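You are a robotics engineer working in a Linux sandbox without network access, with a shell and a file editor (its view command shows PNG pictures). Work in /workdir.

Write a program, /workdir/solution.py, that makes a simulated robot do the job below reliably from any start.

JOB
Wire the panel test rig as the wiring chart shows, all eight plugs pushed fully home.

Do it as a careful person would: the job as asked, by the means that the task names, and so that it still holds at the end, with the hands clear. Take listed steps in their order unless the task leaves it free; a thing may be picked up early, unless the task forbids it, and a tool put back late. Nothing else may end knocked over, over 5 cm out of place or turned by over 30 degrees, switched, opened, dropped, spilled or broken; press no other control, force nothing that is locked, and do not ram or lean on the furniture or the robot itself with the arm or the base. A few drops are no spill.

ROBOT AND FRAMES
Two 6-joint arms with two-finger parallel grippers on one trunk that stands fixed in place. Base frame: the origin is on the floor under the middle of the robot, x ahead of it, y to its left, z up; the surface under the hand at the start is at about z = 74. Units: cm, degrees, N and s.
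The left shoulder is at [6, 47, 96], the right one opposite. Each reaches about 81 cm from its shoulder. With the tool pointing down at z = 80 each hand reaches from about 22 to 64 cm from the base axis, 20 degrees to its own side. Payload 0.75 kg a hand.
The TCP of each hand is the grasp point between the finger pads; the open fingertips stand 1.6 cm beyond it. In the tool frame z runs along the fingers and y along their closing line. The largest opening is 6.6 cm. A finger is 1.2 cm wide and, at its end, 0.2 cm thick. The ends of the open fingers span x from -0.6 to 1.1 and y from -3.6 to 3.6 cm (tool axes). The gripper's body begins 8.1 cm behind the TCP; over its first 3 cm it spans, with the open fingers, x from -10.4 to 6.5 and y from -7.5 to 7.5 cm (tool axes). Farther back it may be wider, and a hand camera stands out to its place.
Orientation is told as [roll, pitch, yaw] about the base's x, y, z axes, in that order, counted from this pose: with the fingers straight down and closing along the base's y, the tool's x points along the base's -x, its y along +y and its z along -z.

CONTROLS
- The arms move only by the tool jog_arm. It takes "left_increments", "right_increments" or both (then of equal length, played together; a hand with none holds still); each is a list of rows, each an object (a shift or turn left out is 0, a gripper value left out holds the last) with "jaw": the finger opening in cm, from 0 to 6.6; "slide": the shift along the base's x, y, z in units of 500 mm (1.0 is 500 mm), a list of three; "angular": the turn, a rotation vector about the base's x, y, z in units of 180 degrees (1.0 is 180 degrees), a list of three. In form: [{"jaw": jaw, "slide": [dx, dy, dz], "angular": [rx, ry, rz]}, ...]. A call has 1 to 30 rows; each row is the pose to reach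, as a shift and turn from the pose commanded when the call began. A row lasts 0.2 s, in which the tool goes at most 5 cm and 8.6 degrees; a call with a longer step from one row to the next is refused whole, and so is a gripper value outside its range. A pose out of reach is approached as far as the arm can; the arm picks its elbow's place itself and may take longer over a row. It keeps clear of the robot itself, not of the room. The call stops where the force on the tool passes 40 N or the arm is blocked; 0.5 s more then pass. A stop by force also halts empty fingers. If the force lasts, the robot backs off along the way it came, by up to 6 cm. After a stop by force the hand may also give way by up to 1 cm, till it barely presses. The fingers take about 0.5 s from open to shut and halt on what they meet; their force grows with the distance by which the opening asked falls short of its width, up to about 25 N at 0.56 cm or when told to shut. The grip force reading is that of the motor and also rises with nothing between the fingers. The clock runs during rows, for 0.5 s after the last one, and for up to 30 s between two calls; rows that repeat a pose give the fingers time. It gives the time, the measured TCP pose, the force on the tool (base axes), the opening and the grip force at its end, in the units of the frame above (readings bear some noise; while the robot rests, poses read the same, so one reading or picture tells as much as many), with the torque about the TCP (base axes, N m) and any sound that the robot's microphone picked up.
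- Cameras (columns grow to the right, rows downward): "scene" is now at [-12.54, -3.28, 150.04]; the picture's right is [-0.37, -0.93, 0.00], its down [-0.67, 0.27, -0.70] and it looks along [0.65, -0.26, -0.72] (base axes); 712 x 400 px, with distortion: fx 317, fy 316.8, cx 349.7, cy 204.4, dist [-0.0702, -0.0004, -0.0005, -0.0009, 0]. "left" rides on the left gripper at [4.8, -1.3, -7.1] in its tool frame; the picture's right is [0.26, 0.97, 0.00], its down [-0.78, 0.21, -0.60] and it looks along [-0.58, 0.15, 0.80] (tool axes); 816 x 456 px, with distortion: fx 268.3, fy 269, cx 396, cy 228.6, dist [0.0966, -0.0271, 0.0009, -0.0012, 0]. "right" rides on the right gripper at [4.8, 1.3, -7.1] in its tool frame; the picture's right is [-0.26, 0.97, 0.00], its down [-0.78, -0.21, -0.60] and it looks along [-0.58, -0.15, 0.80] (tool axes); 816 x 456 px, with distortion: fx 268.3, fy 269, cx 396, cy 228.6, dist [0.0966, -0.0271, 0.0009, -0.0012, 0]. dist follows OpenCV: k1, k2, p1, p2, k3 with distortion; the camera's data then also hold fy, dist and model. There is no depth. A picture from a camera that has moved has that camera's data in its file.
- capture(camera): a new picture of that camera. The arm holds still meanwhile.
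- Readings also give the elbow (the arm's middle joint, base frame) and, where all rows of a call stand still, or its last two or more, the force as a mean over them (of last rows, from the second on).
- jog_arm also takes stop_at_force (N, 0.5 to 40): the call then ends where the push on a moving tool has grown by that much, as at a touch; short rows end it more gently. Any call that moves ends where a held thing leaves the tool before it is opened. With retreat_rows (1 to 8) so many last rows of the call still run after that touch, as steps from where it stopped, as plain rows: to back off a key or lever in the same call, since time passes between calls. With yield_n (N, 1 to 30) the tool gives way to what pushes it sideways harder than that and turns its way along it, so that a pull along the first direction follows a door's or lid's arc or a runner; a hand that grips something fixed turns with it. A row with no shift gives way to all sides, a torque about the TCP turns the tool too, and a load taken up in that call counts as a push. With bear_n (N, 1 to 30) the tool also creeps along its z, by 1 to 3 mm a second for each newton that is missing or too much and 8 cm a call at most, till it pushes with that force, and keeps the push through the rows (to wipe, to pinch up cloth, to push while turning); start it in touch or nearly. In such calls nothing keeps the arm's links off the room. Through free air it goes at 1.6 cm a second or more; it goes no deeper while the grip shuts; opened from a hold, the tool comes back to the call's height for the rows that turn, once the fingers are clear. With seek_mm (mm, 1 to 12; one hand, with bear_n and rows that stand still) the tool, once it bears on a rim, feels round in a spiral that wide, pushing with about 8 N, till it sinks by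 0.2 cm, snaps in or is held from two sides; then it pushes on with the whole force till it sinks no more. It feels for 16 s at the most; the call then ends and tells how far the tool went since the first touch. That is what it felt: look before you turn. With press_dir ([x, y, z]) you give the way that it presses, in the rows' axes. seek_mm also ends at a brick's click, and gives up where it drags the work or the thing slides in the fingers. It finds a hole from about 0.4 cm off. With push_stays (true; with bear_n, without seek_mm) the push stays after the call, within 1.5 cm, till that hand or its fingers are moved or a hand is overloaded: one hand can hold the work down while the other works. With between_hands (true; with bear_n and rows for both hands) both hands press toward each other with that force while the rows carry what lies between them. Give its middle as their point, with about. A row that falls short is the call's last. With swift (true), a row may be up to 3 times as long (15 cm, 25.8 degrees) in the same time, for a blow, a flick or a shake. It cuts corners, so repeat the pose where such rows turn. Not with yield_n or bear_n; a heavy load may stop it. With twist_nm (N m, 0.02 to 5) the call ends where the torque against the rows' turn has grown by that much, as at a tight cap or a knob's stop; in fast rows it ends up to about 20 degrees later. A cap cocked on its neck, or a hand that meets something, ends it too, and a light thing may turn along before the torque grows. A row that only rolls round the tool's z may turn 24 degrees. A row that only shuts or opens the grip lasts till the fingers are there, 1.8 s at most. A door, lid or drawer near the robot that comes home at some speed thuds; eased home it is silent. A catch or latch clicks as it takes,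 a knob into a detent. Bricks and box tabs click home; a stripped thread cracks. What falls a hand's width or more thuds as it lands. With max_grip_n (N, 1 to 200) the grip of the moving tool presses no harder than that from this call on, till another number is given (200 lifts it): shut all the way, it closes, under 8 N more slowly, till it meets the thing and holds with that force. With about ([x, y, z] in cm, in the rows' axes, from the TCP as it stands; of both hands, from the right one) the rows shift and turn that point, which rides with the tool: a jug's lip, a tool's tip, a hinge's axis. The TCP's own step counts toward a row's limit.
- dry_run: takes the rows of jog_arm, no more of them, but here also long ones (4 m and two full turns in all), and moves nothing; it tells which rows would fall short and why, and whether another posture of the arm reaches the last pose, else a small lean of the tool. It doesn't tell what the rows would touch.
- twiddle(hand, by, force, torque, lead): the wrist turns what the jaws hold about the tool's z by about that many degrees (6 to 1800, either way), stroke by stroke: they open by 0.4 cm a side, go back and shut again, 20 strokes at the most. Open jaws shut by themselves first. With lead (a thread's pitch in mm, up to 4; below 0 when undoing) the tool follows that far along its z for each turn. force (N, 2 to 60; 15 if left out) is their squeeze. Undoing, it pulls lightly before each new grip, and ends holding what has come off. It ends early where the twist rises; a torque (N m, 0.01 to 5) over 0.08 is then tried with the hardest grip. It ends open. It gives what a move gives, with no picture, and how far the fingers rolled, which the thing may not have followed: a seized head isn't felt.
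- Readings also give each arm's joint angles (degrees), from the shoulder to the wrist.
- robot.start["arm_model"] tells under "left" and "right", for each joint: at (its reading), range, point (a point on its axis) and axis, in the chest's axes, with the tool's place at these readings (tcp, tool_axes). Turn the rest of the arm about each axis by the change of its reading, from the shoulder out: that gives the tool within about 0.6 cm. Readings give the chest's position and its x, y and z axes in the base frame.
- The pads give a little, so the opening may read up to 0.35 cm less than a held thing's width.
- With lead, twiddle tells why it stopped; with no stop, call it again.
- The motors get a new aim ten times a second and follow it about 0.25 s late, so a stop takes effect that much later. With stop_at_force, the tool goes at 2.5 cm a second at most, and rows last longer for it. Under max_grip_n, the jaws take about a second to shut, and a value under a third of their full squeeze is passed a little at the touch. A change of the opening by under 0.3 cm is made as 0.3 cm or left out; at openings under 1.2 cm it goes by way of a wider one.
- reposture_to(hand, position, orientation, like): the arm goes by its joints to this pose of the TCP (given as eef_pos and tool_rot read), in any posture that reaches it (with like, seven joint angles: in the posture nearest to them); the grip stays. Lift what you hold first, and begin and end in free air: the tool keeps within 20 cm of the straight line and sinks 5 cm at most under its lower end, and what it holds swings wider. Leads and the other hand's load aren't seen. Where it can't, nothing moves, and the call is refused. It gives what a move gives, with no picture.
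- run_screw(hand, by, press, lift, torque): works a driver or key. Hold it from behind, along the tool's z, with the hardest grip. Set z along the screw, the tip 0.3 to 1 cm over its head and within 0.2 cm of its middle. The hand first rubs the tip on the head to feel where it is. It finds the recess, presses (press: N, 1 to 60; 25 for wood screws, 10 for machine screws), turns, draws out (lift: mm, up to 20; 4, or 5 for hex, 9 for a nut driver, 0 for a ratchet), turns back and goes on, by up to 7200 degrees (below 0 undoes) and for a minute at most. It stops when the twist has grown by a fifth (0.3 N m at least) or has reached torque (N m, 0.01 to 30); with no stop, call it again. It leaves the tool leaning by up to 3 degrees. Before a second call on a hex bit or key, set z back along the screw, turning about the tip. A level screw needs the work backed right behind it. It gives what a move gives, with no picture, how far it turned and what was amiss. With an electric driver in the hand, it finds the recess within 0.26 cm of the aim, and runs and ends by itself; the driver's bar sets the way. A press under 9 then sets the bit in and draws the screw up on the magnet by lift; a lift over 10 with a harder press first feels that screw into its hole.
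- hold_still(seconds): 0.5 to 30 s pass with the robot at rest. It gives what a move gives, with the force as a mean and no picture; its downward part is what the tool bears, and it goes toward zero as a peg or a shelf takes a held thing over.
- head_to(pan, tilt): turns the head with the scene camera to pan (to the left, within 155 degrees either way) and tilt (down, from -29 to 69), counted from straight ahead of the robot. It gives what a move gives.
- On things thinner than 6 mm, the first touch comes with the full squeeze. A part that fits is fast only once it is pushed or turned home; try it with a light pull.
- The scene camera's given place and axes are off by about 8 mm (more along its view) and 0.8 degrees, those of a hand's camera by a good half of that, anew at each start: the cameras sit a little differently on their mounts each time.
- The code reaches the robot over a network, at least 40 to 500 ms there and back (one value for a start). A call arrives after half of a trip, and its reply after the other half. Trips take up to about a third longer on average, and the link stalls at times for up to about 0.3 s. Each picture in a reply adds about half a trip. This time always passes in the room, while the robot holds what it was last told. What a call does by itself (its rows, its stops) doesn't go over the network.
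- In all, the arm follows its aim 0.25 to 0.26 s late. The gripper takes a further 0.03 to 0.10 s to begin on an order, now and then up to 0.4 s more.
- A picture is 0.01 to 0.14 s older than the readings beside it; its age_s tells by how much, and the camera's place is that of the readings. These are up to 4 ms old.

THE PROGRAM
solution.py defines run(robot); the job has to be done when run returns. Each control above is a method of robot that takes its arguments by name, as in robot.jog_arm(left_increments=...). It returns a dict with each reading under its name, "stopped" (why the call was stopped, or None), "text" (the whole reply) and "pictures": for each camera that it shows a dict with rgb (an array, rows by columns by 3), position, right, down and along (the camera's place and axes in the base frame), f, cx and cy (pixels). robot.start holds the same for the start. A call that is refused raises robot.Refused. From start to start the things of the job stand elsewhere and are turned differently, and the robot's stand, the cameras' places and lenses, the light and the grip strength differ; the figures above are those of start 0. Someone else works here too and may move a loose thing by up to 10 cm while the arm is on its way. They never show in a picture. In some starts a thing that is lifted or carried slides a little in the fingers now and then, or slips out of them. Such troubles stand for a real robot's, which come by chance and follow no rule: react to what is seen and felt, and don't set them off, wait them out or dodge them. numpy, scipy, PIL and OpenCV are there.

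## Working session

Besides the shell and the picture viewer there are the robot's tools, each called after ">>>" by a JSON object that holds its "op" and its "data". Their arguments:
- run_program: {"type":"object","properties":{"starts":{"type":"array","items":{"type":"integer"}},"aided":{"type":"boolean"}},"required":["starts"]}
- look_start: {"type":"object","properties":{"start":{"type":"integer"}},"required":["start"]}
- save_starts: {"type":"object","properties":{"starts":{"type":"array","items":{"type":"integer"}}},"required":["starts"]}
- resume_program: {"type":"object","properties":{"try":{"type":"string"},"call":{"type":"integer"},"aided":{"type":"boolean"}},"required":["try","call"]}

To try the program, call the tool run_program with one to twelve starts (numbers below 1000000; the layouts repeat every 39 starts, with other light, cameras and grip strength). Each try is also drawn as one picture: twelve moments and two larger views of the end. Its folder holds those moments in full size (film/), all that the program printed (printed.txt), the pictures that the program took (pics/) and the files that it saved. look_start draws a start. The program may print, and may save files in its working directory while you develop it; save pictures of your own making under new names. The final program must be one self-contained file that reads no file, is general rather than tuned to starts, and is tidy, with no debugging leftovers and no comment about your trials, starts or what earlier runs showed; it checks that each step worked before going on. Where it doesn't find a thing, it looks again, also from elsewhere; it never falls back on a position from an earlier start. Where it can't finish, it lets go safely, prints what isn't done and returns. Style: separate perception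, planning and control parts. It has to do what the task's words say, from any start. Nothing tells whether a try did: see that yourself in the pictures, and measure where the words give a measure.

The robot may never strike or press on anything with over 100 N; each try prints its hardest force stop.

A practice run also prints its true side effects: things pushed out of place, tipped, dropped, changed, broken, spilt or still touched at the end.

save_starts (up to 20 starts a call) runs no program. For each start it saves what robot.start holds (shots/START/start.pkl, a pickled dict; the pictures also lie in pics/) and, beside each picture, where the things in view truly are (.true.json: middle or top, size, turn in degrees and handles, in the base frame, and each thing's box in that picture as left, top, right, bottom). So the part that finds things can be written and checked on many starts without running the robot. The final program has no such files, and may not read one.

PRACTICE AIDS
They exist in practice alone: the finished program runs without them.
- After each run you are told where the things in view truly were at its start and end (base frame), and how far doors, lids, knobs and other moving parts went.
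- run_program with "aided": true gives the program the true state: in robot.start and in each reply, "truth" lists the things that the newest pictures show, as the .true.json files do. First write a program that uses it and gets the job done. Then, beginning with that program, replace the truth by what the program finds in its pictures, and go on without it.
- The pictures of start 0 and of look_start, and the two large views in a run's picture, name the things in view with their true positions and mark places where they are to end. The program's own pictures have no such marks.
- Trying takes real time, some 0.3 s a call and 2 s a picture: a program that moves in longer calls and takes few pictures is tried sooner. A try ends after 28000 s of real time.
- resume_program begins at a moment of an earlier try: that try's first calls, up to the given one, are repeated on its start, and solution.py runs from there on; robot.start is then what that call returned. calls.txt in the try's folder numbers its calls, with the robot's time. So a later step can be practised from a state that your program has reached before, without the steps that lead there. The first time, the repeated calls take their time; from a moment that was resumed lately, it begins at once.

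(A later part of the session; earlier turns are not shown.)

```bash
cd /workdir && sed -n 700,1130p solution.py
```

```text
                doubts = sum(same_spot(plug.pose, pose) for pose in self.refuted)
                self.sightings.append(plug._replace(quality=plug.quality * 0.6 ** doubts))

    def loose(self, colour, count=2, least=0.0):
        """The poses of the so many most certain plugs of a colour, from left to right."""
        poses = []
        for plug in sorted(self.sightings, key=lambda plug: -plug.quality):
            if plug.colour == colour and plug.quality > least and not any(same_spot(plug.pose, pose) for pose in poses):
                poses.append(plug.pose)
        return sorted(poses[:count], key=lambda pose: -pose[1, 3])

    def besides(self, colour, pose):
        """The clear sightings of all plugs but this one."""
        return [plug for plug in self.sightings
                if plug.quality > 0.75 and not (plug.colour == colour and same_spot(plug.pose, pose))]


# ---- The arms, and how they differ from their readings -------------------------------

class Arm:
    """The kinematics of one arm, in the base frame."""

    def __init__(self, start, side):
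        model = start["arm_model"][side]
        chest = frame(np.array(start["chest axes"], float).T, start["chest position"])
        self.used = [i for i, axis in enumerate(model["axis"]) if np.any(axis)]
        axes = np.array(model["axis"])[self.used] @ chest[:3, :3].T
        self.axes = axes / np.linalg.norm(axes, axis=1, keepdims=True)
        self.points = carried(chest, np.array(model["point"])[self.used])
        self.zero = np.radians(model["at"])[self.used]
        self.limits = np.radians(model["range"])[self.used]
        self.tool = chest @ frame(Rotation.from_matrix(np.array(model["tool_axes"]).T).as_matrix(), model["tcp"])

    def chain(self, joints):
        """The tool's pose and the joints' axes and points at these joint angles."""
        pose, axes, points = np.eye(4), [], []
        for axis, point, angle in zip(self.axes, self.points, joints - self.zero):
            axes.append(pose[:3, :3] @ axis)
            points.append(carried(pose, point))
            pose = pose @ hinge(axis, point, angle)
        return pose @ self.tool, np.array(axes), np.array(points)

    def solve(self, tool, joints=None):
        """Joint angles for a tool pose, and the degrees left to the nearest limit (negative: out of reach)."""
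        joints = self.zero.copy() if joints is None else joints.copy()
        scale = np.r_[[20.0] * 3, [1.0] * 3]
        for _ in range(40):
            pose, axes, points = self.chain(joints)
            miss = offset(tool, pose) * scale
            if np.abs(miss).max() < 0.01:
                return joints, np.degrees(min((joints - self.limits[:, 0]).min(), (self.limits[:, 1] - joints).min()))
            slopes = np.c_[axes, np.cross(axes, pose[:3, 3] - points)].T * scale[:, None]
            step = np.linalg.solve(slopes.T @ slopes + 0.5 * np.eye(len(joints)), slopes.T @ miss)
            joints += step / max(1.0, np.abs(step).max() / 0.3)
        return joints, -90.0

    def wrists(self, tools):
        """For each tool pose: the wrist's distance from the shoulder, and its downward bend in degrees."""
        rays = tools[:, :3, 3] - WRIST * tools[:, :3, 2] - self.points[1]
        reach, outward = np.linalg.norm(rays, axis=1), rays[:, :2] / np.linalg.norm(rays[:, :2], axis=1, keepdims=True)
        forearm = np.arcsin(-rays[:, 2] / reach) + np.arccos(np.minimum(reach / ARM_LENGTH, 1))
        return reach, np.degrees(np.arctan2(-tools[:, 2, 2], (tools[:, :2, 2] * outward).sum(1)) - forearm)


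class Calibration:
    """A Kalman filter for where the rig stands and for each arm's joint offsets, sag and camera seat."""

    RIG = slice(0, 6)
    ARM = {"left": slice(6, 24), "right": slice(24, 42)}
    ARM_DOUBT = np.r_[np.radians([1.5, 1.5, 1.5, 3, 3, 3]), np.radians([0.1, 1, 1.5, 1.5, 1.5, 0.1]),
                      np.radians([0.3] * 3), [0.15] * 3]
    DRIFT = np.r_[np.radians([0.03, 0.03, 0.03, 0.1, 0.1, 0.1]), np.zeros(12)]
    VIEW_DOUBT = spread(0.08, 0.03)

    def __init__(self, arms, rig):
        self.arms, self.mounts = arms, {side: nominal_mount(side) for side in SIDES}
        self.start_over(rig)

    def start_over(self, rig):
        """Forgets all but that the rig stands somewhere about this pose."""
        self.origin, self.state = rig, np.zeros(42)
        self.covariance = np.diag(np.r_[0.003, 0.003, 0, 0, 0, 0.5, self.ARM_DOUBT, self.ARM_DOUBT] ** 2)
        self.doubt_rig(10)

    def doubt_rig(self, distance):
        """Allows for the rig having slid by about so many cm."""
        self.covariance[self.RIG, self.RIG] += spread([0, 0, min(1.5 * distance, 5)], [distance, distance, 0])

    @property
    def rig(self):
        return nudged(self.origin, self.state[self.RIG])

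    def camera(self, side, tool, joints, state=None):
        """The camera in the rig's frame when the arm reads this tool pose and these joint angles."""
        state = self.state if state is None else state
        offsets, sag, seat = state[self.ARM[side]].reshape(3, 6)
        _, axes, points = self.arms[side].chain(joints)
        levers = np.cross(axes, carried(tool, [0, 0, -9]) - points)[:, 2] / 50
        pose = inverse(nudged(self.origin, state[self.RIG]))
        for axis, point, angle in zip(axes, points, offsets + sag * levers):
            pose = pose @ hinge(axis, point, angle)
        return pose @ tool @ nudged(self.mounts[side], seat)

    def fingers(self, side, tool, joints):
        """The true tool frame in the rig's frame for these readings."""
        return self.camera(side, tool, joints) @ inverse(self.mounts[side])

    def reading_for(self, side, fingers, joints=None):
        """The tool pose to read when the fingers are truly there, and the degrees left to a joint limit."""
        tool = self.rig @ fingers
        for _ in range(3):
            joints, margin = self.arms[side].solve(tool, joints)
            tool = tool @ inverse(self.fingers(side, tool, joints)) @ fingers
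            if margin == -90:
                joints = None
        return tool, margin

    def expect(self, side, tool, joints, state=None):
        """The camera's expected pose, its slopes by the state, and its covariance."""
        state = self.state if state is None else state
        camera = self.camera(side, tool, joints, state)
        slopes = np.zeros((6, len(state)))
        for i in np.r_[self.RIG, self.ARM[side]]:
            slopes[:, i] = offset(self.camera(side, tool, joints, state + 1e-5 * np.eye(len(state))[i]), camera) / 1e-5
        return camera, slopes, slopes @ self.covariance @ slopes.T + self.VIEW_DOUBT

    def age(self, side, distance):
        """Allows for the play that an arm picks up as it moves."""
        part = self.ARM[side]
        self.covariance[part, part] += np.diag(self.DRIFT ** 2) * min(distance / 5, 2.0)

    def learn(self, side, tool, joints, camera, covariance):
        """Takes in a camera pose that was fitted to a picture with the expectation as its prior."""
        state = self.state
        for _ in range(3):
            expected, slopes, doubt = self.expect(side, tool, joints, state)
            if state is self.state:
                first_doubt = doubt
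            gain = self.covariance @ slopes.T @ np.linalg.inv(doubt)
            state = self.state + gain @ (offset(camera, expected) + slopes @ (state - self.state))
        information = np.linalg.inv(covariance) - np.linalg.inv(first_doubt)
        covariance = np.linalg.inv(information + np.linalg.inv(doubt))
        self.state, self.covariance = state, self.covariance - gain @ (doubt - covariance) @ gain.T


# ======================================================================================
# Planning
# ======================================================================================

# One plug taken by one hand to a goal: into the socket at that end of its lead, or (end None) onto the board.
# For a plug that is taken the wrong way round, both poses are turned by 180 degrees.
Move = namedtuple("Move", "colour side lean plug goal end turned", defaults=(0,))

# One hand with one lean of its tool: what it costs to take and to leave the left and the right plug.
Way = namedtuple("Way", "side lean fixed take leave goals")


def swung(yaw):
    """Turns a plug about the middle of its body."""
    return MIDDLE @ posed(yaw=yaw) @ inverse(MIDDLE)


def grip_pose(lean):
    """The tool in a plug's frame: from above, leaning back by so many degrees, the fingertips below the axis."""
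    tool = posed(pitch=-lean) @ FINGERS_DOWN
    return shifted(tool, np.array([-1.7, 0, -0.3]) - carried(tool, FINGERTIP))


def opening(colour):
    """How far the fingers are open when they come down on a plug."""
    return KINDS[colour].width + 2.0


def hover_pose(lean):
    """The tool in a plug's frame for a close look at it."""
    return shifted(grip_pose(lean), [-3 - 0.3 * max(lean - 30, 0), 0, 8.5])


def crowded(move, in_sockets, loose):
    """Whether the fingers that come down on a plug would brush one in a socket, or land on a loose one."""
    tool, gap = move.plug @ grip_pose(move.lean), opening(move.colour)
    edges = np.linspace(WEDGE[:3], WEDGE[3:], 16).reshape(-1, 3)
    points, tips = (carried(tool, np.concatenate(both_fingers(part, gap))) for part in (edges, WEDGE[:3]))
    low = points[(points[:, 2] < SOCKET_HEIGHT + 1.2) & (points[:, 0] > -BODY_LENGTH - SLEEVE_LENGTH)]
    brushed = [np.abs(low[:, 1] - pose[1, 3]) < KINDS[colour].width / 2 + 1 for colour, pose in in_sockets]
    hit = [(2 * np.abs(carried(inverse(pose @ MIDDLE), tips)[:, :2]) < [BODY_LENGTH, KINDS[colour].width]).all(1)
           for colour, pose, _ in loose]
    return any(map(np.any, brushed + hit))


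def work_order(survey):
    """The stages of the job: a colour and the ends to plug in.

    Plugs that lie before their sockets go first.  After them comes, each time, the lead
    that is laid over the least of what still has to travel.
    """
    ways = {(colour, end): (plug[1, 3], abs(plug[1, 3] - CHART[colour][end][1]))
            for colour in CHART for end, plug in enumerate(survey.loose(colour))}
    stages = [(colour, (end,)) for (colour, end), (_, way) in ways.items() if way < 8]
    ways = {key: entry for key, entry in ways.items() if entry[1] >= 8}
    left = list(CHART)

    def buried(colour):
        (_, high), (_, low) = CHART[colour]
        return sum(way for (other, _), (y, way) in ways.items() if other != colour and other in left and low < y < high)

    while left:
        left.remove(colour := min(left, key=buried))
        stages.append((colour, (0, 1)))
    return stages


class Planner:
    """Finds the cheapest chain of moves that takes a lead to its sockets, and gives the first of them.

    A lead that has far to go is walked there, one plug at a time, by whichever hand can reach it.
    """

    LEANS = {20: 0.0, 30: 0.2, 0: 0.3, 40: 5.0}  # of the tool, with their costs
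    MOST_LEAN = 30                               # at a socket
    ROLLS = {0: 0.0, 15: 0.1, 30: 0.3}           # of a round plug in its socket
    EASY_REACH, FULL_REACH = 54.0, 58.6          # from the shoulder to the wrist
    LEAST_BEND = 3.0                             # of the wrist; past straight, the forearm would roll over
    EASY_SPAN, FULL_SPAN = 21.0, 27.0            # between the two plugs of a lead
    SITES = np.array(list(itertools.product(np.arange(-6.4, -17, -2.5), np.arange(-36, 36.1))))  # for a plug's middle
    YAWS = np.arange(-75, 76, 15)

    def __init__(self, calibration):
        self.calibration = calibration
        self.failures = Counter()
        self.visits = {(colour, end): np.zeros(len(self.SITES)) for colour in CHART for end in (0, 1)}

    def avoid(self, move):
        """Makes a way of holding a plug that has failed less attractive."""
        self.failures[move.colour, move.side, move.lean] += 1

    def effort(self, side, tools):
        """The cost of each true tool pose for one arm; infinite if out of reach or in the way of something."""
        def placed(poses, points):
            return np.einsum("nij,pj->npi", poses[:, :3, :3], points) + poses[:, None, :3, 3]

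        hand, at_base = placed(tools, HAND), self.calibration.rig @ tools
        blocked = ((hand[..., 0] > -0.6) & (hand[..., 2] < BOX_HEIGHT + 0.6)).any(1)
        blocked |= (placed(at_base, HAND_BACK)[..., 0] < PLATE_FRONT + 2.5).any(1)
        reach, bend = self.calibration.arms[side].wrists(at_base)
        strain = np.maximum(reach - self.EASY_REACH, 0) / (self.FULL_REACH - self.EASY_REACH)
        return np.where((strain < 1) & (bend > self.LEAST_BEND) & ~blocked, 0.6 * strain ** 2, np.inf)

    def clutter(self, survey, width, colour=None):
        """The cost of each site on the board for a thing so wide, from the leads of other colours that lie there."""
        others = np.any([cover for other, cover in survey.covers.items() if other != colour], 0)
        layer = (others + 0.03 * ~survey.shown).astype(np.float32)
        area = cv2.boxFilter(layer, -1, (int(10 * width) + 34, 56), normalize=False) * BoardMap.CELL ** 2
        costs = 0.5 * area[tuple(np.round((self.SITES - BoardMap.CORNER[:2]) / BoardMap.CELL).astype(int).T)]
        for plug in survey.sightings:
            if plug.colour != colour:
                room = [5.5, (width + KINDS[plug.colour].width) / 2 + 1.6]
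                costs[(np.abs(self.SITES - (plug.pose @ MIDDLE)[:2, 3]) < room).all(1)] = np.inf
        return costs + 0.03 * np.abs(self.SITES[:, 0] + 8)

    def pairing(self, colour, places):
        """For each pair of places of the left and the right plug: its cost, and how the cable turns the two.

        They never change sides, since that would twist the cable and tip them over.
        """
        middles = (places @ MIDDLE)[:, :3, 3]
        chords = middles[:, None] - middles[None]
        span, room = np.linalg.norm(chords, axis=2), chords[..., 1] - KINDS[colour].width
        strain = np.maximum(span - self.EASY_SPAN, 0) / (self.FULL_SPAN - self.EASY_SPAN)
        costs = np.where((strain < 1) & (room > 2.2), 0.8 * strain ** 2 + 0.1 * np.maximum(4 - room, 0), np.inf)
        slant, opening = 0.5 * np.degrees(np.arctan2(-chords[..., 0], chords[..., 1])), 1.8 * (span - 9)
        return costs, np.clip([slant + opening, slant - opening], -60, 60)

    def way(self, colour, side, lean, places, yaws, clutter):
        """What it costs to take each plug from each pair of places, and to leave it at each place, with one hold."""
        grip, indices = grip_pose(lean), np.indices(yaws.shape[1:])
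        efforts = np.array([self.effort(side, places @ swung(yaw) @ grip) for yaw in self.YAWS])
        likely = 0.5 * efforts[1:-1] + 0.25 * (np.minimum(efforts[:-2], 3) + np.minimum(efforts[2:], 3))
        likely[:, :2] = np.inf
        fixed = 1 + self.LEANS[lean] + 0.15 * self.failures[colour, side, lean] ** 2
        take = fixed + likely[np.round((yaws - self.YAWS[1]) / 15).astype(int), indices]
        goals, leave = places.copy(), np.full((2, len(places)), np.inf)
        for end in (0, 1):
            leave[end, 4:] = efforts[len(self.YAWS) // 2, 4:] + clutter + 0.15 * self.visits[colour, end] ** 2
            for roll, extra in self.ROLLS.items():
                goal = places[end] @ posed(roll=-roll * SIDES[side])
                effort = self.effort(side, (goal @ grip)[None])[0] + extra
                if effort < leave[end, end] and lean <= self.MOST_LEAN and (KINDS[colour].round or not roll):
                    goals[end], leave[end, end] = goal, effort
        return Way(side, lean, fixed, take, leave, goals)

    def feasible(self, move):
        """Whether the arm's joints allow the poses of a move."""
        grip = grip_pose(move.lean)
        return self.effort(move.side, np.array([move.plug, move.goal]) @ grip).max() < np.inf and all(
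            self.calibration.reading_for(move.side, plug @ tool)[1] > 3
            for plug in (move.plug, move.goal) for tool in (grip, hover_pose(move.lean)))

    def foothold(self, side, socket, survey):
        """The pose in which a hand can press the board down, clear of the leads and of the hand at a socket."""
        away = SIDES[side] * (self.SITES[:, 1] - socket[1, 3])
        tools = np.array([posed((x, y, 0), pitch=-10) @ FINGERS_DOWN @ frame(place=-FINGERTIP) for x, y in self.SITES])
        costs = self.effort(side, tools) + 3 * self.clutter(survey, 1.0) + 0.02 * away
        costs[(away < 21) | (self.SITES[:, 0] > -8)] = np.inf
        return tools[costs.argmin()] if costs.min() < np.inf else None

    def refuge(self, move, survey):
        """The nearest pose on the board in which the plug of a move lies clear of everything else."""
        places = np.array([lying(move.colour, x, y, heading(move.plug)) for x, y in self.SITES]) @ inverse(MIDDLE)
        costs = self.clutter(survey, KINDS[move.colour].width) + self.effort(move.side, places @ grip_pose(move.lean))
        return places[np.argmin(costs + 0.2 * np.linalg.norm((places - move.plug)[:, :2, 3], axis=1))]

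    def turning_moves(self, colour, plug):
        """Ways to turn a plug toward the boxes if it points away from them."""
        x, y = (plug @ MIDDLE)[:2, 3]
        for yaw, side in itertools.product((45, 65, 85), SIDES) if abs(heading(plug)) > 100 else ():
            goal = lying(colour, min(x, -9), y, np.copysign(yaw, heading(plug))) @ inverse(MIDDLE)
            yield Move(colour, side, 0, plug @ swung(180), goal @ swung(180), None, 180)

    def next_move(self, colour, plugs, ends, survey):
        """Plugs are the poses of the left and right plug, None if it is home; ends are those to plug in."""
        for move in (move for plug in plugs if plug is not None for move in self.turning_moves(colour, plug)):
            if self.feasible(move):
                return move
        sockets = [seated(y) for _, y in CHART[colour]]
        places = np.array(sockets + [lying(colour, *((sockets[0] if plug is None else plug) @ MIDDLE)[:2, 3])
                                     for plug in plugs] + [lying(colour, x, y) for x, y in self.SITES])
        places[2:] = places[2:] @ inverse(MIDDLE)
        (pairing, yaws), clutter = self.pairing(colour, places), self.clutter(survey, KINDS[colour].width, colour)
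        ways = [self.way(colour, side, lean, places, yaws, clutter) for side in SIDES for lean in self.LEANS]

        done = np.ones(pairing.shape, bool)
        for end in ends:
            done &= np.expand_dims(np.arange(len(places)) == end, 1 - end)
        remaining = np.where(done, 0.0, np.inf)
        for _ in range(9):
            after = remaining + pairing
            for way in ways:
                remaining = np.minimum(remaining, way.take[0] + (way.leave[0][:, None] + after).min(0)[None])
                remaining = np.minimum(remaining, way.take[1] + (way.leave[1][None] + after).min(1)[:, None])

        now = [end if plug is None else 2 + end for end, plug in enumerate(plugs)]
        after, options = remaining + pairing, []
        for way, end in itertools.product(ways, (end for end in (0, 1) if plugs[end] is not None)):
            pairs = np.s_[now[0], :] if end else np.s_[:, now[1]]
            costs = way.fixed + self.effort(way.side, (plugs[end] @ grip_pose(way.lean))[None]) + way.leave[end]
            costs += after[pairs]
            costs[4:][np.linalg.norm(self.SITES - (plugs[end] @ MIDDLE)[:2, 3], axis=1) < 2.5] = np.inf
            options += [(costs[goal], way, end, goal, yaws[end][pairs][goal])
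                        for goal in costs.argsort()[:3] if costs[goal] < np.inf]
        for _, way, end, goal, yaw in sorted(options, key=lambda option: option[0]):
            for share in (0,) if goal == end else (0.8, 0.4, 0):
                move = Move(colour, way.side, way.lean, plugs[end], way.goals[goal] @ swung(share * yaw),
                            end if goal == end else None)
                if self.feasible(move):
                    if move.end is None:
                        self.visits[colour, end] += np.linalg.norm(self.SITES - self.SITES[goal - 4], axis=1) < 2.6
                    return move


# ======================================================================================
# Control
# ======================================================================================

class Setback(Exception):
    """A step has not gone as planned; the job goes on from a new look at the board."""


class RigMoved(Setback):
    """The box fronts are not where they were."""


class Hand:
    """Moves one hand in the rig's frame and takes its pictures."""

    PLAY = np.radians([0.9, 2.4, 1.5, 0.8, 0.8, 0.8])        # enough of a turn to free each joint from its friction
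    STIFFNESS = np.array([80, 90, 150, 60, 130, 20])         # of the joints, in N m per radian
    PUSH_STEP, SEATING_PUSH, HARDEST_PUSH = 2.5, 15.0, 31.0  # N
    BLOCKED = 22.0                                           # N, more than the joints' friction gives

    def __init__(self, robot, side, readings, calibration, fronts):
        self.robot, self.side, self.readings = robot, side, readings
        self.calibration, self.fronts = calibration, fronts
        self.arm = calibration.arms[side]
        self.last_look = self.tool
        self.held = None      # the pose of the plug between the fingers, in their frame
        self.width = None     # of that plug, where they hold it
        self.snapped = False  # whether that plug has been heard to snap into its socket

    def read(self, name):
        return np.array(self.readings[f"{self.side}_{name}"], float)

    @property
    def tool(self):
        return posed(self.read("eef_pos"), *self.read("tool_rot")) @ FINGERS_DOWN

    @property
    def joints(self):
        return np.radians(self.read("joint angles"))[self.arm.used]

    @property
    def gap(self):
        return float(self.read("finger_gap"))

    @property
    def mount(self):
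        return self.calibration.mounts[self.side]

    @property
    def fingers(self):
        return self.calibration.fingers(self.side, self.tool, self.joints)

    @property
    def rolled_over(self):
        """Whether the forearm is upside down, which leaves the wrist too little room to turn."""
        return abs(self.joints[3]) > np.radians(110)

    def call(self, control, **arguments):
        try:
            reply = control(**arguments)
        except self.robot.Refused as refusal:
            raise Setback(f"a move was refused: {refusal}") from refusal
        self.readings.update(reply)
        self.snapped |= "snap" in str(reply.get("heard"))
        return reply

    def jog(self, steps, jaw=None, **options):
        """Plays pose steps (base axes, each counted from the start of the call)."""
        rows = [{"angular": (step[:3] / np.pi).tolist(), "slide": (step[3:] / 50).tolist()} for step in steps]
        if jaw is not None:
            rows[0]["jaw"] = jaw
```

```bash
cd /workdir && sed -n 1130,1598p solution.py
```

```text
            rows[0]["jaw"] = jaw
        return self.call(self.robot.jog_arm, **{f"{self.side}_increments": rows}, **options)

    def follow(self, tools, jaw=None, pace=3.0):
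        """Goes through tool poses (as they are to read) at so many cm a row, easing in and out."""
        corners = np.array([np.zeros(6)] + [offset(tool, self.tool) for tool in tools])
        legs = np.diff(corners, axis=0)
        lengths = np.maximum(np.linalg.norm(legs[:, 3:], axis=1) / pace, np.linalg.norm(legs[:, :3], axis=1) / 0.11)
        way = np.r_[0, np.cumsum(lengths + 1e-6)]
        shares = np.linspace(0, 1, int(np.ceil(way[-1] * 1.25 + 2)))[1:]
        shares = np.r_[shares - 0.25 * np.sin(2 * np.pi * shares) / (2 * np.pi), 1]
        steps = np.stack([np.interp(shares * way[-1], way, column) for column in corners.T], 1)
        done = np.eye(4)
        for begin in range(0, len(steps), 30):
            part = [nudged(np.eye(4), step) for step in steps[begin:begin + 30]]
            stopped = self.jog([offset(pose, done) for pose in part], jaw)["stopped"]
            if stopped:
                raise Setback(stopped)
            done = part[-1]

    def reading_for(self, fingers):
        tool, margin = self.calibration.reading_for(self.side, fingers, self.joints)
        if margin < 0:
            raise Setback(f"a pose is out of the {self.side} hand's reach")
        return tool

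    def move(self, *targets, **options):
        """Takes the fingers through true poses in the rig's frame."""
        self.follow([self.reading_for(target) for target in targets], **options)

    def settle(self, target, **options):
        """Comes to a pose, and again where friction has held a joint back."""
        for _ in range(4):
            self.move(target, **options)
            if np.linalg.norm(self.read("force")) > self.BLOCKED:
                raise Setback(f"something is in the {self.side} hand's way")
            if apart(self.fingers, target) < 0.5:
                break

    def rise(self, height):
        """Goes up to a height above the board, and a little back."""
        way = max(height - self.fingers[2, 3], 0)
        self.follow([shifted(self.tool, [-0.3 * way, 0, way])], pace=2.0)

    def reposture(self, target):
        """Goes to a pose by the joints, into a posture like that at the start."""
        tool = self.calibration.reading_for(self.side, target)[0] @ inverse(FINGERS_DOWN)
        self.call(self.robot.reposture_to, hand=self.side, position=tool[:3, 3].tolist(),
                  orientation=Rotation.from_matrix(tool[:3, :3]).as_euler("xyz", degrees=True).tolist(),
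                  like=self.robot.start[f"{self.side}_joint angles"])

    def run_up(self, target):
        """Backs off and comes to a pose along x, so that friction holds each joint the same way every time."""
        tool = self.reading_for(target)
        joints, _ = self.arm.solve(tool, self.joints)
        back, _ = self.arm.solve(shifted(tool, -2.0 * self.calibration.rig[:3, 0]), joints)
        sweep = np.sign(joints - back) * np.maximum(np.abs(joints - back), self.PLAY)
        self.follow([self.arm.chain(joints - sweep)[0], tool], pace=1.0)

    def grip(self, jaw):
        self.jog([np.zeros(6)] * 2, jaw)

    def spring(self, force):
        """The step of the command with which the soft joints push toward the boxes with this force."""
        _, axes, points = self.arm.chain(self.joints)
        slopes = np.c_[axes, np.cross(axes, self.tool[:3, 3] - points)].T
        return slopes @ (slopes[3:].T @ self.calibration.rig[:3, 0] * force / 100 / self.STIFFNESS)

    def press(self, home, tip):
        """Pushes a plug straight in, ever harder till it snaps in; eases off and tells how far short of home it stays.

        Home is where the fingers then are; tip is how far short of that they stay if the plug misses its socket.
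        """
        aim, along = self.reading_for(home), self.calibration.rig[:3, 0]
        load, gained, miss = 0.0, 0.0, offset(aim, self.tool)
        while load < (limit := self.SEATING_PUSH if self.snapped else self.HARDEST_PUSH):
            short, push = miss[3:] @ along, -self.read("force") @ along
            at_mouth = short > tip - 0.25
            if short < -0.15 or push > limit or (at_mouth and load > 12):
                break
            steering = np.r_[0.5 * miss[:3], gained * along + 1.5 * at_mouth * (miss[3:] - short * along)]
            step = self.spring(self.PUSH_STEP) + steering
            stopped = self.jog([step / 2, step, step])["stopped"]
            load, miss = load + self.PUSH_STEP, offset(aim, self.tool)
            gained = np.clip(short - miss[3:] @ along, 0, 0.3)
            if stopped:
                load = 0.0
                break
        self.jog([-self.spring(load) * share for share in (0.35, 0.7, 1, 1)])
        self.calibration.doubt_rig(0.1 + max(-miss[3:] @ along, 0))
        return miss[3:] @ along

    def bear_down(self, force):
        """Presses straight down, lightly at first, and stays so till the hand is moved again."""
        for push in (force / 4, force, force):
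            stopped = self.jog([np.zeros(6)] * 9, bear_n=push, press_dir=[0, 0, -1], push_stays=True)["stopped"]
            if push == force and not stopped:
                break

    def draw_back(self, distance):
        """Goes straight away from the boxes; each joint first takes up its play."""
        here = self.arm.chain(self.joints)[0]
        way = self.arm.solve(shifted(here, -distance * self.calibration.rig[:3, 0]), self.joints)[0] - self.joints
        begin = self.joints + 0.7 * self.PLAY * np.sign(way)
        self.jog([offset(self.arm.chain(begin + share * way)[0], here) for share in np.linspace(0, 1, 6)])

    def picture(self):
        """A picture, posed by the arm's readings."""
        view = View(self.robot.capture(camera=self.side)["pictures"][self.side], self.gap)
        view.mask_fingers(self.mount)
        view.pose = self.fingers @ self.mount
        return view

    def look(self, plugs):
        """A picture whose pose is refined by the box fronts; plugs are those that may hide them."""
        view = self.picture()
        for slide, enough in ((0, 0.8), (1.0, 0.6)):
            self.calibration.doubt_rig(slide)
            likeness, ink = self.locate(view, self.tool, self.joints, plugs)
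            if likeness > enough or ink < 2:
                return view
        raise RigMoved("the rig is not where it was")

    def locate(self, view, tool, joints, plugs):
        """Matches a view with the box fronts and learns from it; gives the likeness and the ink seen."""
        self.calibration.age(self.side, apart(tool, self.last_look))
        self.last_look = tool
        expected, _, doubt = self.calibration.expect(self.side, tool, joints)
        camera, covariance, likeness, ink, view.located = self.fronts.match(view, expected, doubt, solids_of(plugs))
        view.pose = camera if view.located else expected
        if view.located:
            self.calibration.learn(self.side, tool, joints, camera, covariance)
        return likeness, ink


class Job:
    """Looks, plans one move, carries it out and checks it, till every socket holds its plug."""

    CARRY = 7.0               # the height above the board of a plug on its way
    HOME = 0.11               # the widest gap between a plug and its box that counts as home
    PLAY = 0.2                # how far back a plug can stand and still be latched
    HOLDING_FORCE = 22.0      # N, with which the free hand presses the rig down
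    MOST_PUSHES = 5           # on one plug
    MOST_MOVES = 18           # with one lead
    MOST_SETBACKS = 8         # with one lead

    def __init__(self, robot):
        readings, fronts = dict(robot.start), Fronts()
        self.search_about = posed((50, -12, 75))  # the bench before the robot
        self.stances = itertools.cycle(((35, 93, -20), (37, 89, -28), (40, 95, -20)))  # x, z and pitch for the search
        self.calibration = Calibration({side: Arm(robot.start, side) for side in SIDES}, self.search_about)
        self.hands = {side: Hand(robot, side, readings, self.calibration, fronts) for side in SIDES}
        self.planner = Planner(self.calibration)
        self.rig_known = self.rig_slides = False
        self.last_survey = Survey()
        self.refuted = []         # poses at which a plug was looked for in vain
        self.aimed = {}           # for each socket, by colour and end: the last move that took a plug to it
        self.plugged = {}         # for those that are filled: the pose of the plug
        self.latched = set()      # those whose plugs were heard to snap in
        self.checked = set()      # those that were looked at after the last move
        self.pushes, self.moves, self.setbacks = Counter(), Counter(), Counter()

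    @property
    def in_sockets(self):
        return [(colour, pose) for (colour, _), pose in self.plugged.items()]

    def open_ends(self, colour):
        return [end for end in (0, 1) if (colour, end) not in self.plugged]

    def is_home(self, socket):
        return socket in self.plugged and -self.plugged[socket][0, 3] < self.HOME

    def needs_push(self, socket):
        fast = socket in self.latched and self.is_home(socket)
        return socket in self.plugged and not fast and self.pushes[socket] < self.MOST_PUSHES

    def needs_work(self, colour, ends):
        hopeless = self.moves[colour] >= self.MOST_MOVES or self.setbacks[colour] >= self.MOST_SETBACKS
        return not hopeless and any(end in self.open_ends(colour) or self.needs_push((colour, end)) for end in ends)

    # ---- Looking ---------------------------------------------------------------------

    def find_rig(self):
        """Locates the rig, and measures each camera's seat and each arm's errors against it."""
        self.calibration.start_over(self.search_about)
        x, z, pitch = next(self.stances)
        self.hands["left"].follow([posed((36, 24, 98), pitch=-20) @ FINGERS_DOWN], jaw=WIDE_OPEN)
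        for side, places, yaw in (("right", (-10, -24), 0), ("left", (7, 17), -15)):
            hand, views = self.hands[side], []
            for y in places:
                hand.follow([posed((x, y, z), pitch=pitch, yaw=yaw) @ FINGERS_DOWN], jaw=WIDE_OPEN)
                views.append((hand.picture(), hand.tool, hand.joints))
            self.calibration.mounts[side] = fit_mount([view for view, _, _ in views], side)
            for view, tool, joints in views + views[:1]:
                if not view.located:
                    view.mask_fingers(hand.mount)
                    hand.locate(view, tool, joints, self.in_sockets)
            if not any(view.located for view, _, _ in views):
                raise RigMoved(f"the {side} camera does not find the rig")
            self.park(hand)
        self.rig_known, self.search_about = True, self.calibration.rig

    def park(self, hand, x=-20.0, aside=20.0):
        """Takes a hand up to its own side, from where it overlooks the board."""
        y = SIDES[hand.side] * aside - self.calibration.rig[1, 3]
        target = posed((x, y, 31), pitch=-7, yaw=-8 * SIDES[hand.side]) @ FINGERS_DOWN
        if hand.rolled_over:
            hand.rise(22)
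            hand.reposture(target)
        elif apart(target, hand.fingers) > 2:
            hand.move(target, jaw=WIDE_OPEN)

    def survey(self, colours):
        """Looks over the board till the loose plugs of these colours are all found."""
        survey = self.last_survey = Survey(self.refuted)
        for x, aside in ((-20, 20), (-14, 12), (-27, 16), (-18, 32)):
            for hand in self.hands.values():
                self.park(hand, x, aside)
                survey.add(BoardMap(hand.look(self.in_sockets), self.in_sockets))
                self.park(hand)
            if all(len(survey.loose(colour, least=0.6)) >= len(self.open_ends(colour)) for colour in colours):
                break
        return survey

    def look_at_held(self, hand, move):
        """Looks at the socket, from higher up if the fingers hide it, and at how the plug sits between them."""
        for _ in range(3):
            view = hand.look(self.in_sockets + [(move.colour, hand.fingers @ hand.held)])
            if view.located:
                break
            hand.move(shifted(hand.fingers, [-1, 0, 2.5]), pace=1.5)
        else:
            raise Setback(f"the socket for the {move.colour} plug is not to be made out")
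        pose, quality = fit_held(view, hand.mount, move.colour, hand.held)
        hand.held = pose if quality > 0.5 else hand.held
        slip = offset(grip_pose(move.lean) @ hand.held @ MIDDLE, MIDDLE)
        if quality < 0.5 or np.linalg.norm(slip[:3]) > np.radians(18) or np.linalg.norm(slip[3:]) > 0.95:
            raise Setback(f"the {move.colour} plug has slid in the fingers")

    def inspect(self, socket):
        """Looks at a socket and notes how its plug sits, or that it is empty."""
        move, fits = self.aimed[socket], []
        hand = self.hands[move.side]
        self.checked.add(socket)
        for away in ((-2.5, 0, 7), (-5, 0, 9)):
            hand.move(shifted(move.goal @ grip_pose(move.lean), away))
            view = hand.look(self.in_sockets)
            if view.located:
                fits.append(fit_plugged(view, move.colour, move.goal))
                if fits[-1][1] > 0.7 and -fits[-1][0][0, 3] < self.HOME:
                    break
        plugs = [pose for pose, quality in fits if quality > 0.55]
        if plugs:
            self.plugged[socket] = max(plugs, key=lambda pose: pose[0, 3])
        elif fits:
            self.plugged.pop(socket, None)
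        self.park(hand)

    # ---- One move --------------------------------------------------------------------

    def take(self, hand, move):
        """Looks closely at a plug and picks it off the board."""
        hand.move(move.plug @ hover_pose(move.lean), jaw=WIDE_OPEN)
        board = BoardMap(hand.look(self.in_sockets), self.in_sockets)
        plug = board.plug_near(move.colour, (move.plug @ MIDDLE)[:3, 3])
        if not plug:
            self.refuted.append(move.plug)
            raise Setback(f"the {move.colour} plug is not where it was")
        others = self.last_survey.besides(move.colour, move.plug)
        move = move._replace(plug=lying(move.colour, *plug.pose[:2, 3], heading(plug.pose)) @ swung(move.turned))
        if crowded(move, self.in_sockets, others) and not move.turned:
            self.set_aside(hand, move)
            raise Setback(f"the {move.colour} plug had to be moved away from another")
        self.grasp(hand, move)

    def pinch(self, hand, move, grip, width, jaw):
        """Comes straight down on a part of a plug that is so wide, and shuts the fingers."""
        for height, pace in ((2.0, 2.0), (0.6, 1.0)):
            hand.move(shifted(move.plug @ grip, [0, 0, height]), jaw=jaw, pace=pace)
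        hand.settle(move.plug @ grip, pace=0.6)
        hand.grip(0)
        hand.held, hand.width = between_fingers(inverse(hand.fingers) @ move.plug), width
        self.check_grip(hand, move.colour)

    def grasp(self, hand, move):
        self.pinch(hand, move, grip_pose(move.lean), KINDS[move.colour].width, opening(move.colour))

    def set_aside(self, hand, move):
        """Takes a plug by its cable sleeve, draws it back and lays it where there is room."""
        grip = shifted(grip_pose(move.lean), [-2, 0, -0.1])
        hand.move(move.plug @ shifted(grip, [0, 0, 7]), jaw=1.8)
        self.pinch(hand, move, grip, sum(SLEEVE_RADII), 1.8)
        hand.move(move.plug @ shifted(grip, [-3, 0, 0.3]), pace=1.0)
        self.lay_down(hand, move.colour, self.planner.refuge(move, self.last_survey))

    @staticmethod
    def check_grip(hand, colour):
        if not -0.3 < hand.gap - hand.width < 0.1:
            raise Setback(f"the fingers do not hold the {colour} plug")

    def carry(self, hand, colour, goal):
        """Draws the plug's tip back from any cable, lifts it over the other leads and brings it down to a goal."""
        start = hand.fingers @ hand.held @ posed((-1.5, 0, 1.5))
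        way = [shifted(pose, [0, 0, self.CARRY - pose[2, 3]]) for pose in (start, goal)]
        hand.move(*(pose @ inverse(hand.held) for pose in (start, *way, goal)), pace=2.5)
        self.check_grip(hand, colour)

    def lay_down(self, hand, colour, goal):
        self.carry(hand, colour, shifted(goal, [0, 0, 1.5]))
        hand.move(shifted(goal, [0, 0, 0.1]) @ inverse(hand.held), pace=0.7)
        self.let_go(hand, hand.width + 2.0)

    @staticmethod
    def let_go(hand, jaw):
        hand.grip(jaw)
        hand.move(shifted(hand.fingers, [-0.7, 0, 3]), shifted(hand.fingers, [-2.5, 0, 7]), pace=2.0)

    @contextmanager
    def holding_rig(self, move):
        """Once the rig has given way to a push, the free hand presses it down while a plug goes in."""
        hand = next(hand for side, hand in self.hands.items() if side != move.side)
        spot = self.planner.foothold(hand.side, move.goal, self.last_survey) if self.rig_slides else None
        try:
            if spot is not None:
                hand.move(shifted(spot, [0, 0, 10]), shifted(spot, [0, 0, 2]), jaw=0)
                hand.move(shifted(spot, [0, 0, 0.5]), pace=0.7)
                hand.bear_down(self.HOLDING_FORCE)
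            yield
        finally:
            if spot is not None:
                self.clear(hand)

    def push_home(self, hand, move, tip):
        """Presses a held plug toward its seat; if the fingers get there, lets go of it and tells so."""
        short, socket = hand.press(move.goal @ inverse(hand.held), tip), (move.colour, move.end)
        self.rig_slides |= short < -0.25 or (short < -0.1 and not hand.snapped)
        if not (hand.snapped or short < 0.3 or socket in self.plugged):
            return False
        self.plugged[socket] = shifted(move.goal, [0 if hand.snapped else -0.4, 0, 0])
        self.pushes[socket] += 1
        self.let_go(hand, hand.width + 1.5)
        if hand.snapped:
            self.latched.add(socket)
        return True

    def plug_in(self, hand, move):
        """Lines a held plug up with its socket and pushes it in, if need be more than once."""
        socket, tip = (move.colour, move.end), KINDS[move.colour].tip[0]
        self.aimed[socket], self.pushes[socket] = move, 0
        self.latched.discard(socket)
        hand.snapped = False

        def short_by(distance):
            return shifted(move.goal, [-distance, 0, 0]) @ inverse(hand.held)

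        with self.holding_rig(move):
            for _ in range(self.MOST_PUSHES):
                hand.run_up(short_by(tip + 1.2))
                self.look_at_held(hand, move)
                hand.run_up(short_by(tip + 0.7))
                for distance in (0.35, 0.1, -0.2):
                    hand.move(short_by(tip + distance), pace=0.2)
                if self.push_home(hand, move, tip):
                    return
                hand.draw_back(2.0)
                self.check_grip(hand, move.colour)
        raise Setback(f"the {move.colour} plug does not go into {CHART[move.colour][move.end][0]}")

    def carry_out(self, move):
        """Takes a loose plug to its goal; after a setback it is put back where it lay."""
        hand = self.hands[move.side]
        self.take(hand, move)
        try:
            if move.end is None:
                self.lay_down(hand, move.colour, move.goal)
            else:
                self.carry(hand, move.colour, shifted(move.goal, [-KINDS[move.colour].tip[0] - 3, 0, 0]))
                self.plug_in(hand, move)
        except Setback:
            if abs(hand.gap - hand.width) < 0.3 and (move.colour, move.end) not in self.plugged:
                hand.draw_back(2.0)
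                self.lay_down(hand, move.colour, move.plug)
            raise

    def push_again(self, move):
        """Takes hold of a plug that stands out of its socket and pushes it home."""
        hand, self.rig_slides = self.hands[move.side], True
        self.survey([])
        with self.holding_rig(move):
            hand.move(shifted(move.plug @ grip_pose(move.lean), [-2.5, 0, 7]), jaw=WIDE_OPEN)
            hand.look(self.in_sockets)
            self.grasp(hand, move)
            hand.snapped = (move.colour, move.end) in self.latched and -move.plug[0, 3] < self.PLAY
            self.push_home(hand, move, KINDS[move.colour].tip[0] + 1)

    # ---- The whole -------------------------------------------------------------------

    def next_move(self, colour, ends):
        survey, open_ends = self.survey([colour]), self.open_ends(colour)
        plugs = dict(zip(open_ends, survey.loose(colour, len(open_ends))))
        if len(plugs) < len(open_ends):
            raise Setback(f"a {colour} plug is not to be seen")
        move = self.planner.next_move(colour, [plugs.get(0), plugs.get(1)], ends, survey)
        if move is None:
            raise Setback(f"the {colour} lead cannot be reached")
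        return move

    def advance(self, colour, ends):
        """Makes one move toward having these ends of a lead home."""
        self.moves[colour] += 1
        self.checked.clear()
        half_in = next(filter(self.needs_push, ((colour, end) for end in ends)), None)
        move = self.aimed[half_in]._replace(plug=self.plugged[half_in]) if half_in else self.next_move(colour, ends)
        try:
            (self.push_again if half_in else self.carry_out)(move)
        except Setback:
            self.planner.avoid(move)
            raise
        if move.end is None:
            self.park(self.hands[move.side])
        else:
            self.inspect((colour, move.end))

    def clear(self, hand):
        """Takes an empty hand up and away from the rig."""
        hand.rise(14)
        self.park(hand)

    def withdraw(self):
        """Opens the fingers and takes both hands clear of the rig."""
        for hand in self.hands.values():
            try:
                hand.grip(min(hand.gap + 1.5, WIDE_OPEN))
                self.clear(hand)
            except Setback as reason:
                print(f"While clearing the {hand.side} hand: {reason}.")

    def wire(self):
        """Works through the stages; after a setback and at the end, every socket is looked at again."""
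        stages, shaken = None, False
        while sum(self.setbacks.values()) < 3 * self.MOST_SETBACKS:
            colour = None
            try:
                if not self.rig_known:
                    self.find_rig()
                stages = stages or work_order(self.survey(CHART))
                due = [stage for stage in stages if self.needs_work(*stage)]
                unchecked = [socket for socket in self.aimed if socket not in self.checked]
                if unchecked and (shaken or not due):
                    self.inspect(unchecked[0])
                elif due:
                    (colour, ends), shaken = due[0], False
                    self.advance(colour, ends)
                else:
                    break
            except (Setback, np.linalg.LinAlgError) as reason:
                print(f"Setback: {reason}.")
                self.setbacks[colour] += 1
                self.rig_known &= not isinstance(reason, RigMoved)
                self.withdraw()
                shaken = True


def run(robot):
    job = Job(robot)
    job.wire()
    missing = [f"{colour} plug in {name}" for colour, ends in CHART.items() for end, (name, _) in enumerate(ends)
               if not job.is_home((colour, end))]
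    print("Not done: " + ", ".join(missing) + "." if missing else "All eight plugs are home.")
```

```bash
cd /workdir && awk 'length > 120' solution.py | wc -l && python3 -m pyflakes solution.py 2>&1 | head; cp solution.py dev/solution_clean_v4.py; cp -r dev/src dev/src_v4; md5sum solution.py
```

```text
0
python3.13: No module named pyflakes
c213a9e73681b103697b11ba2b3573dd  solution.py
```

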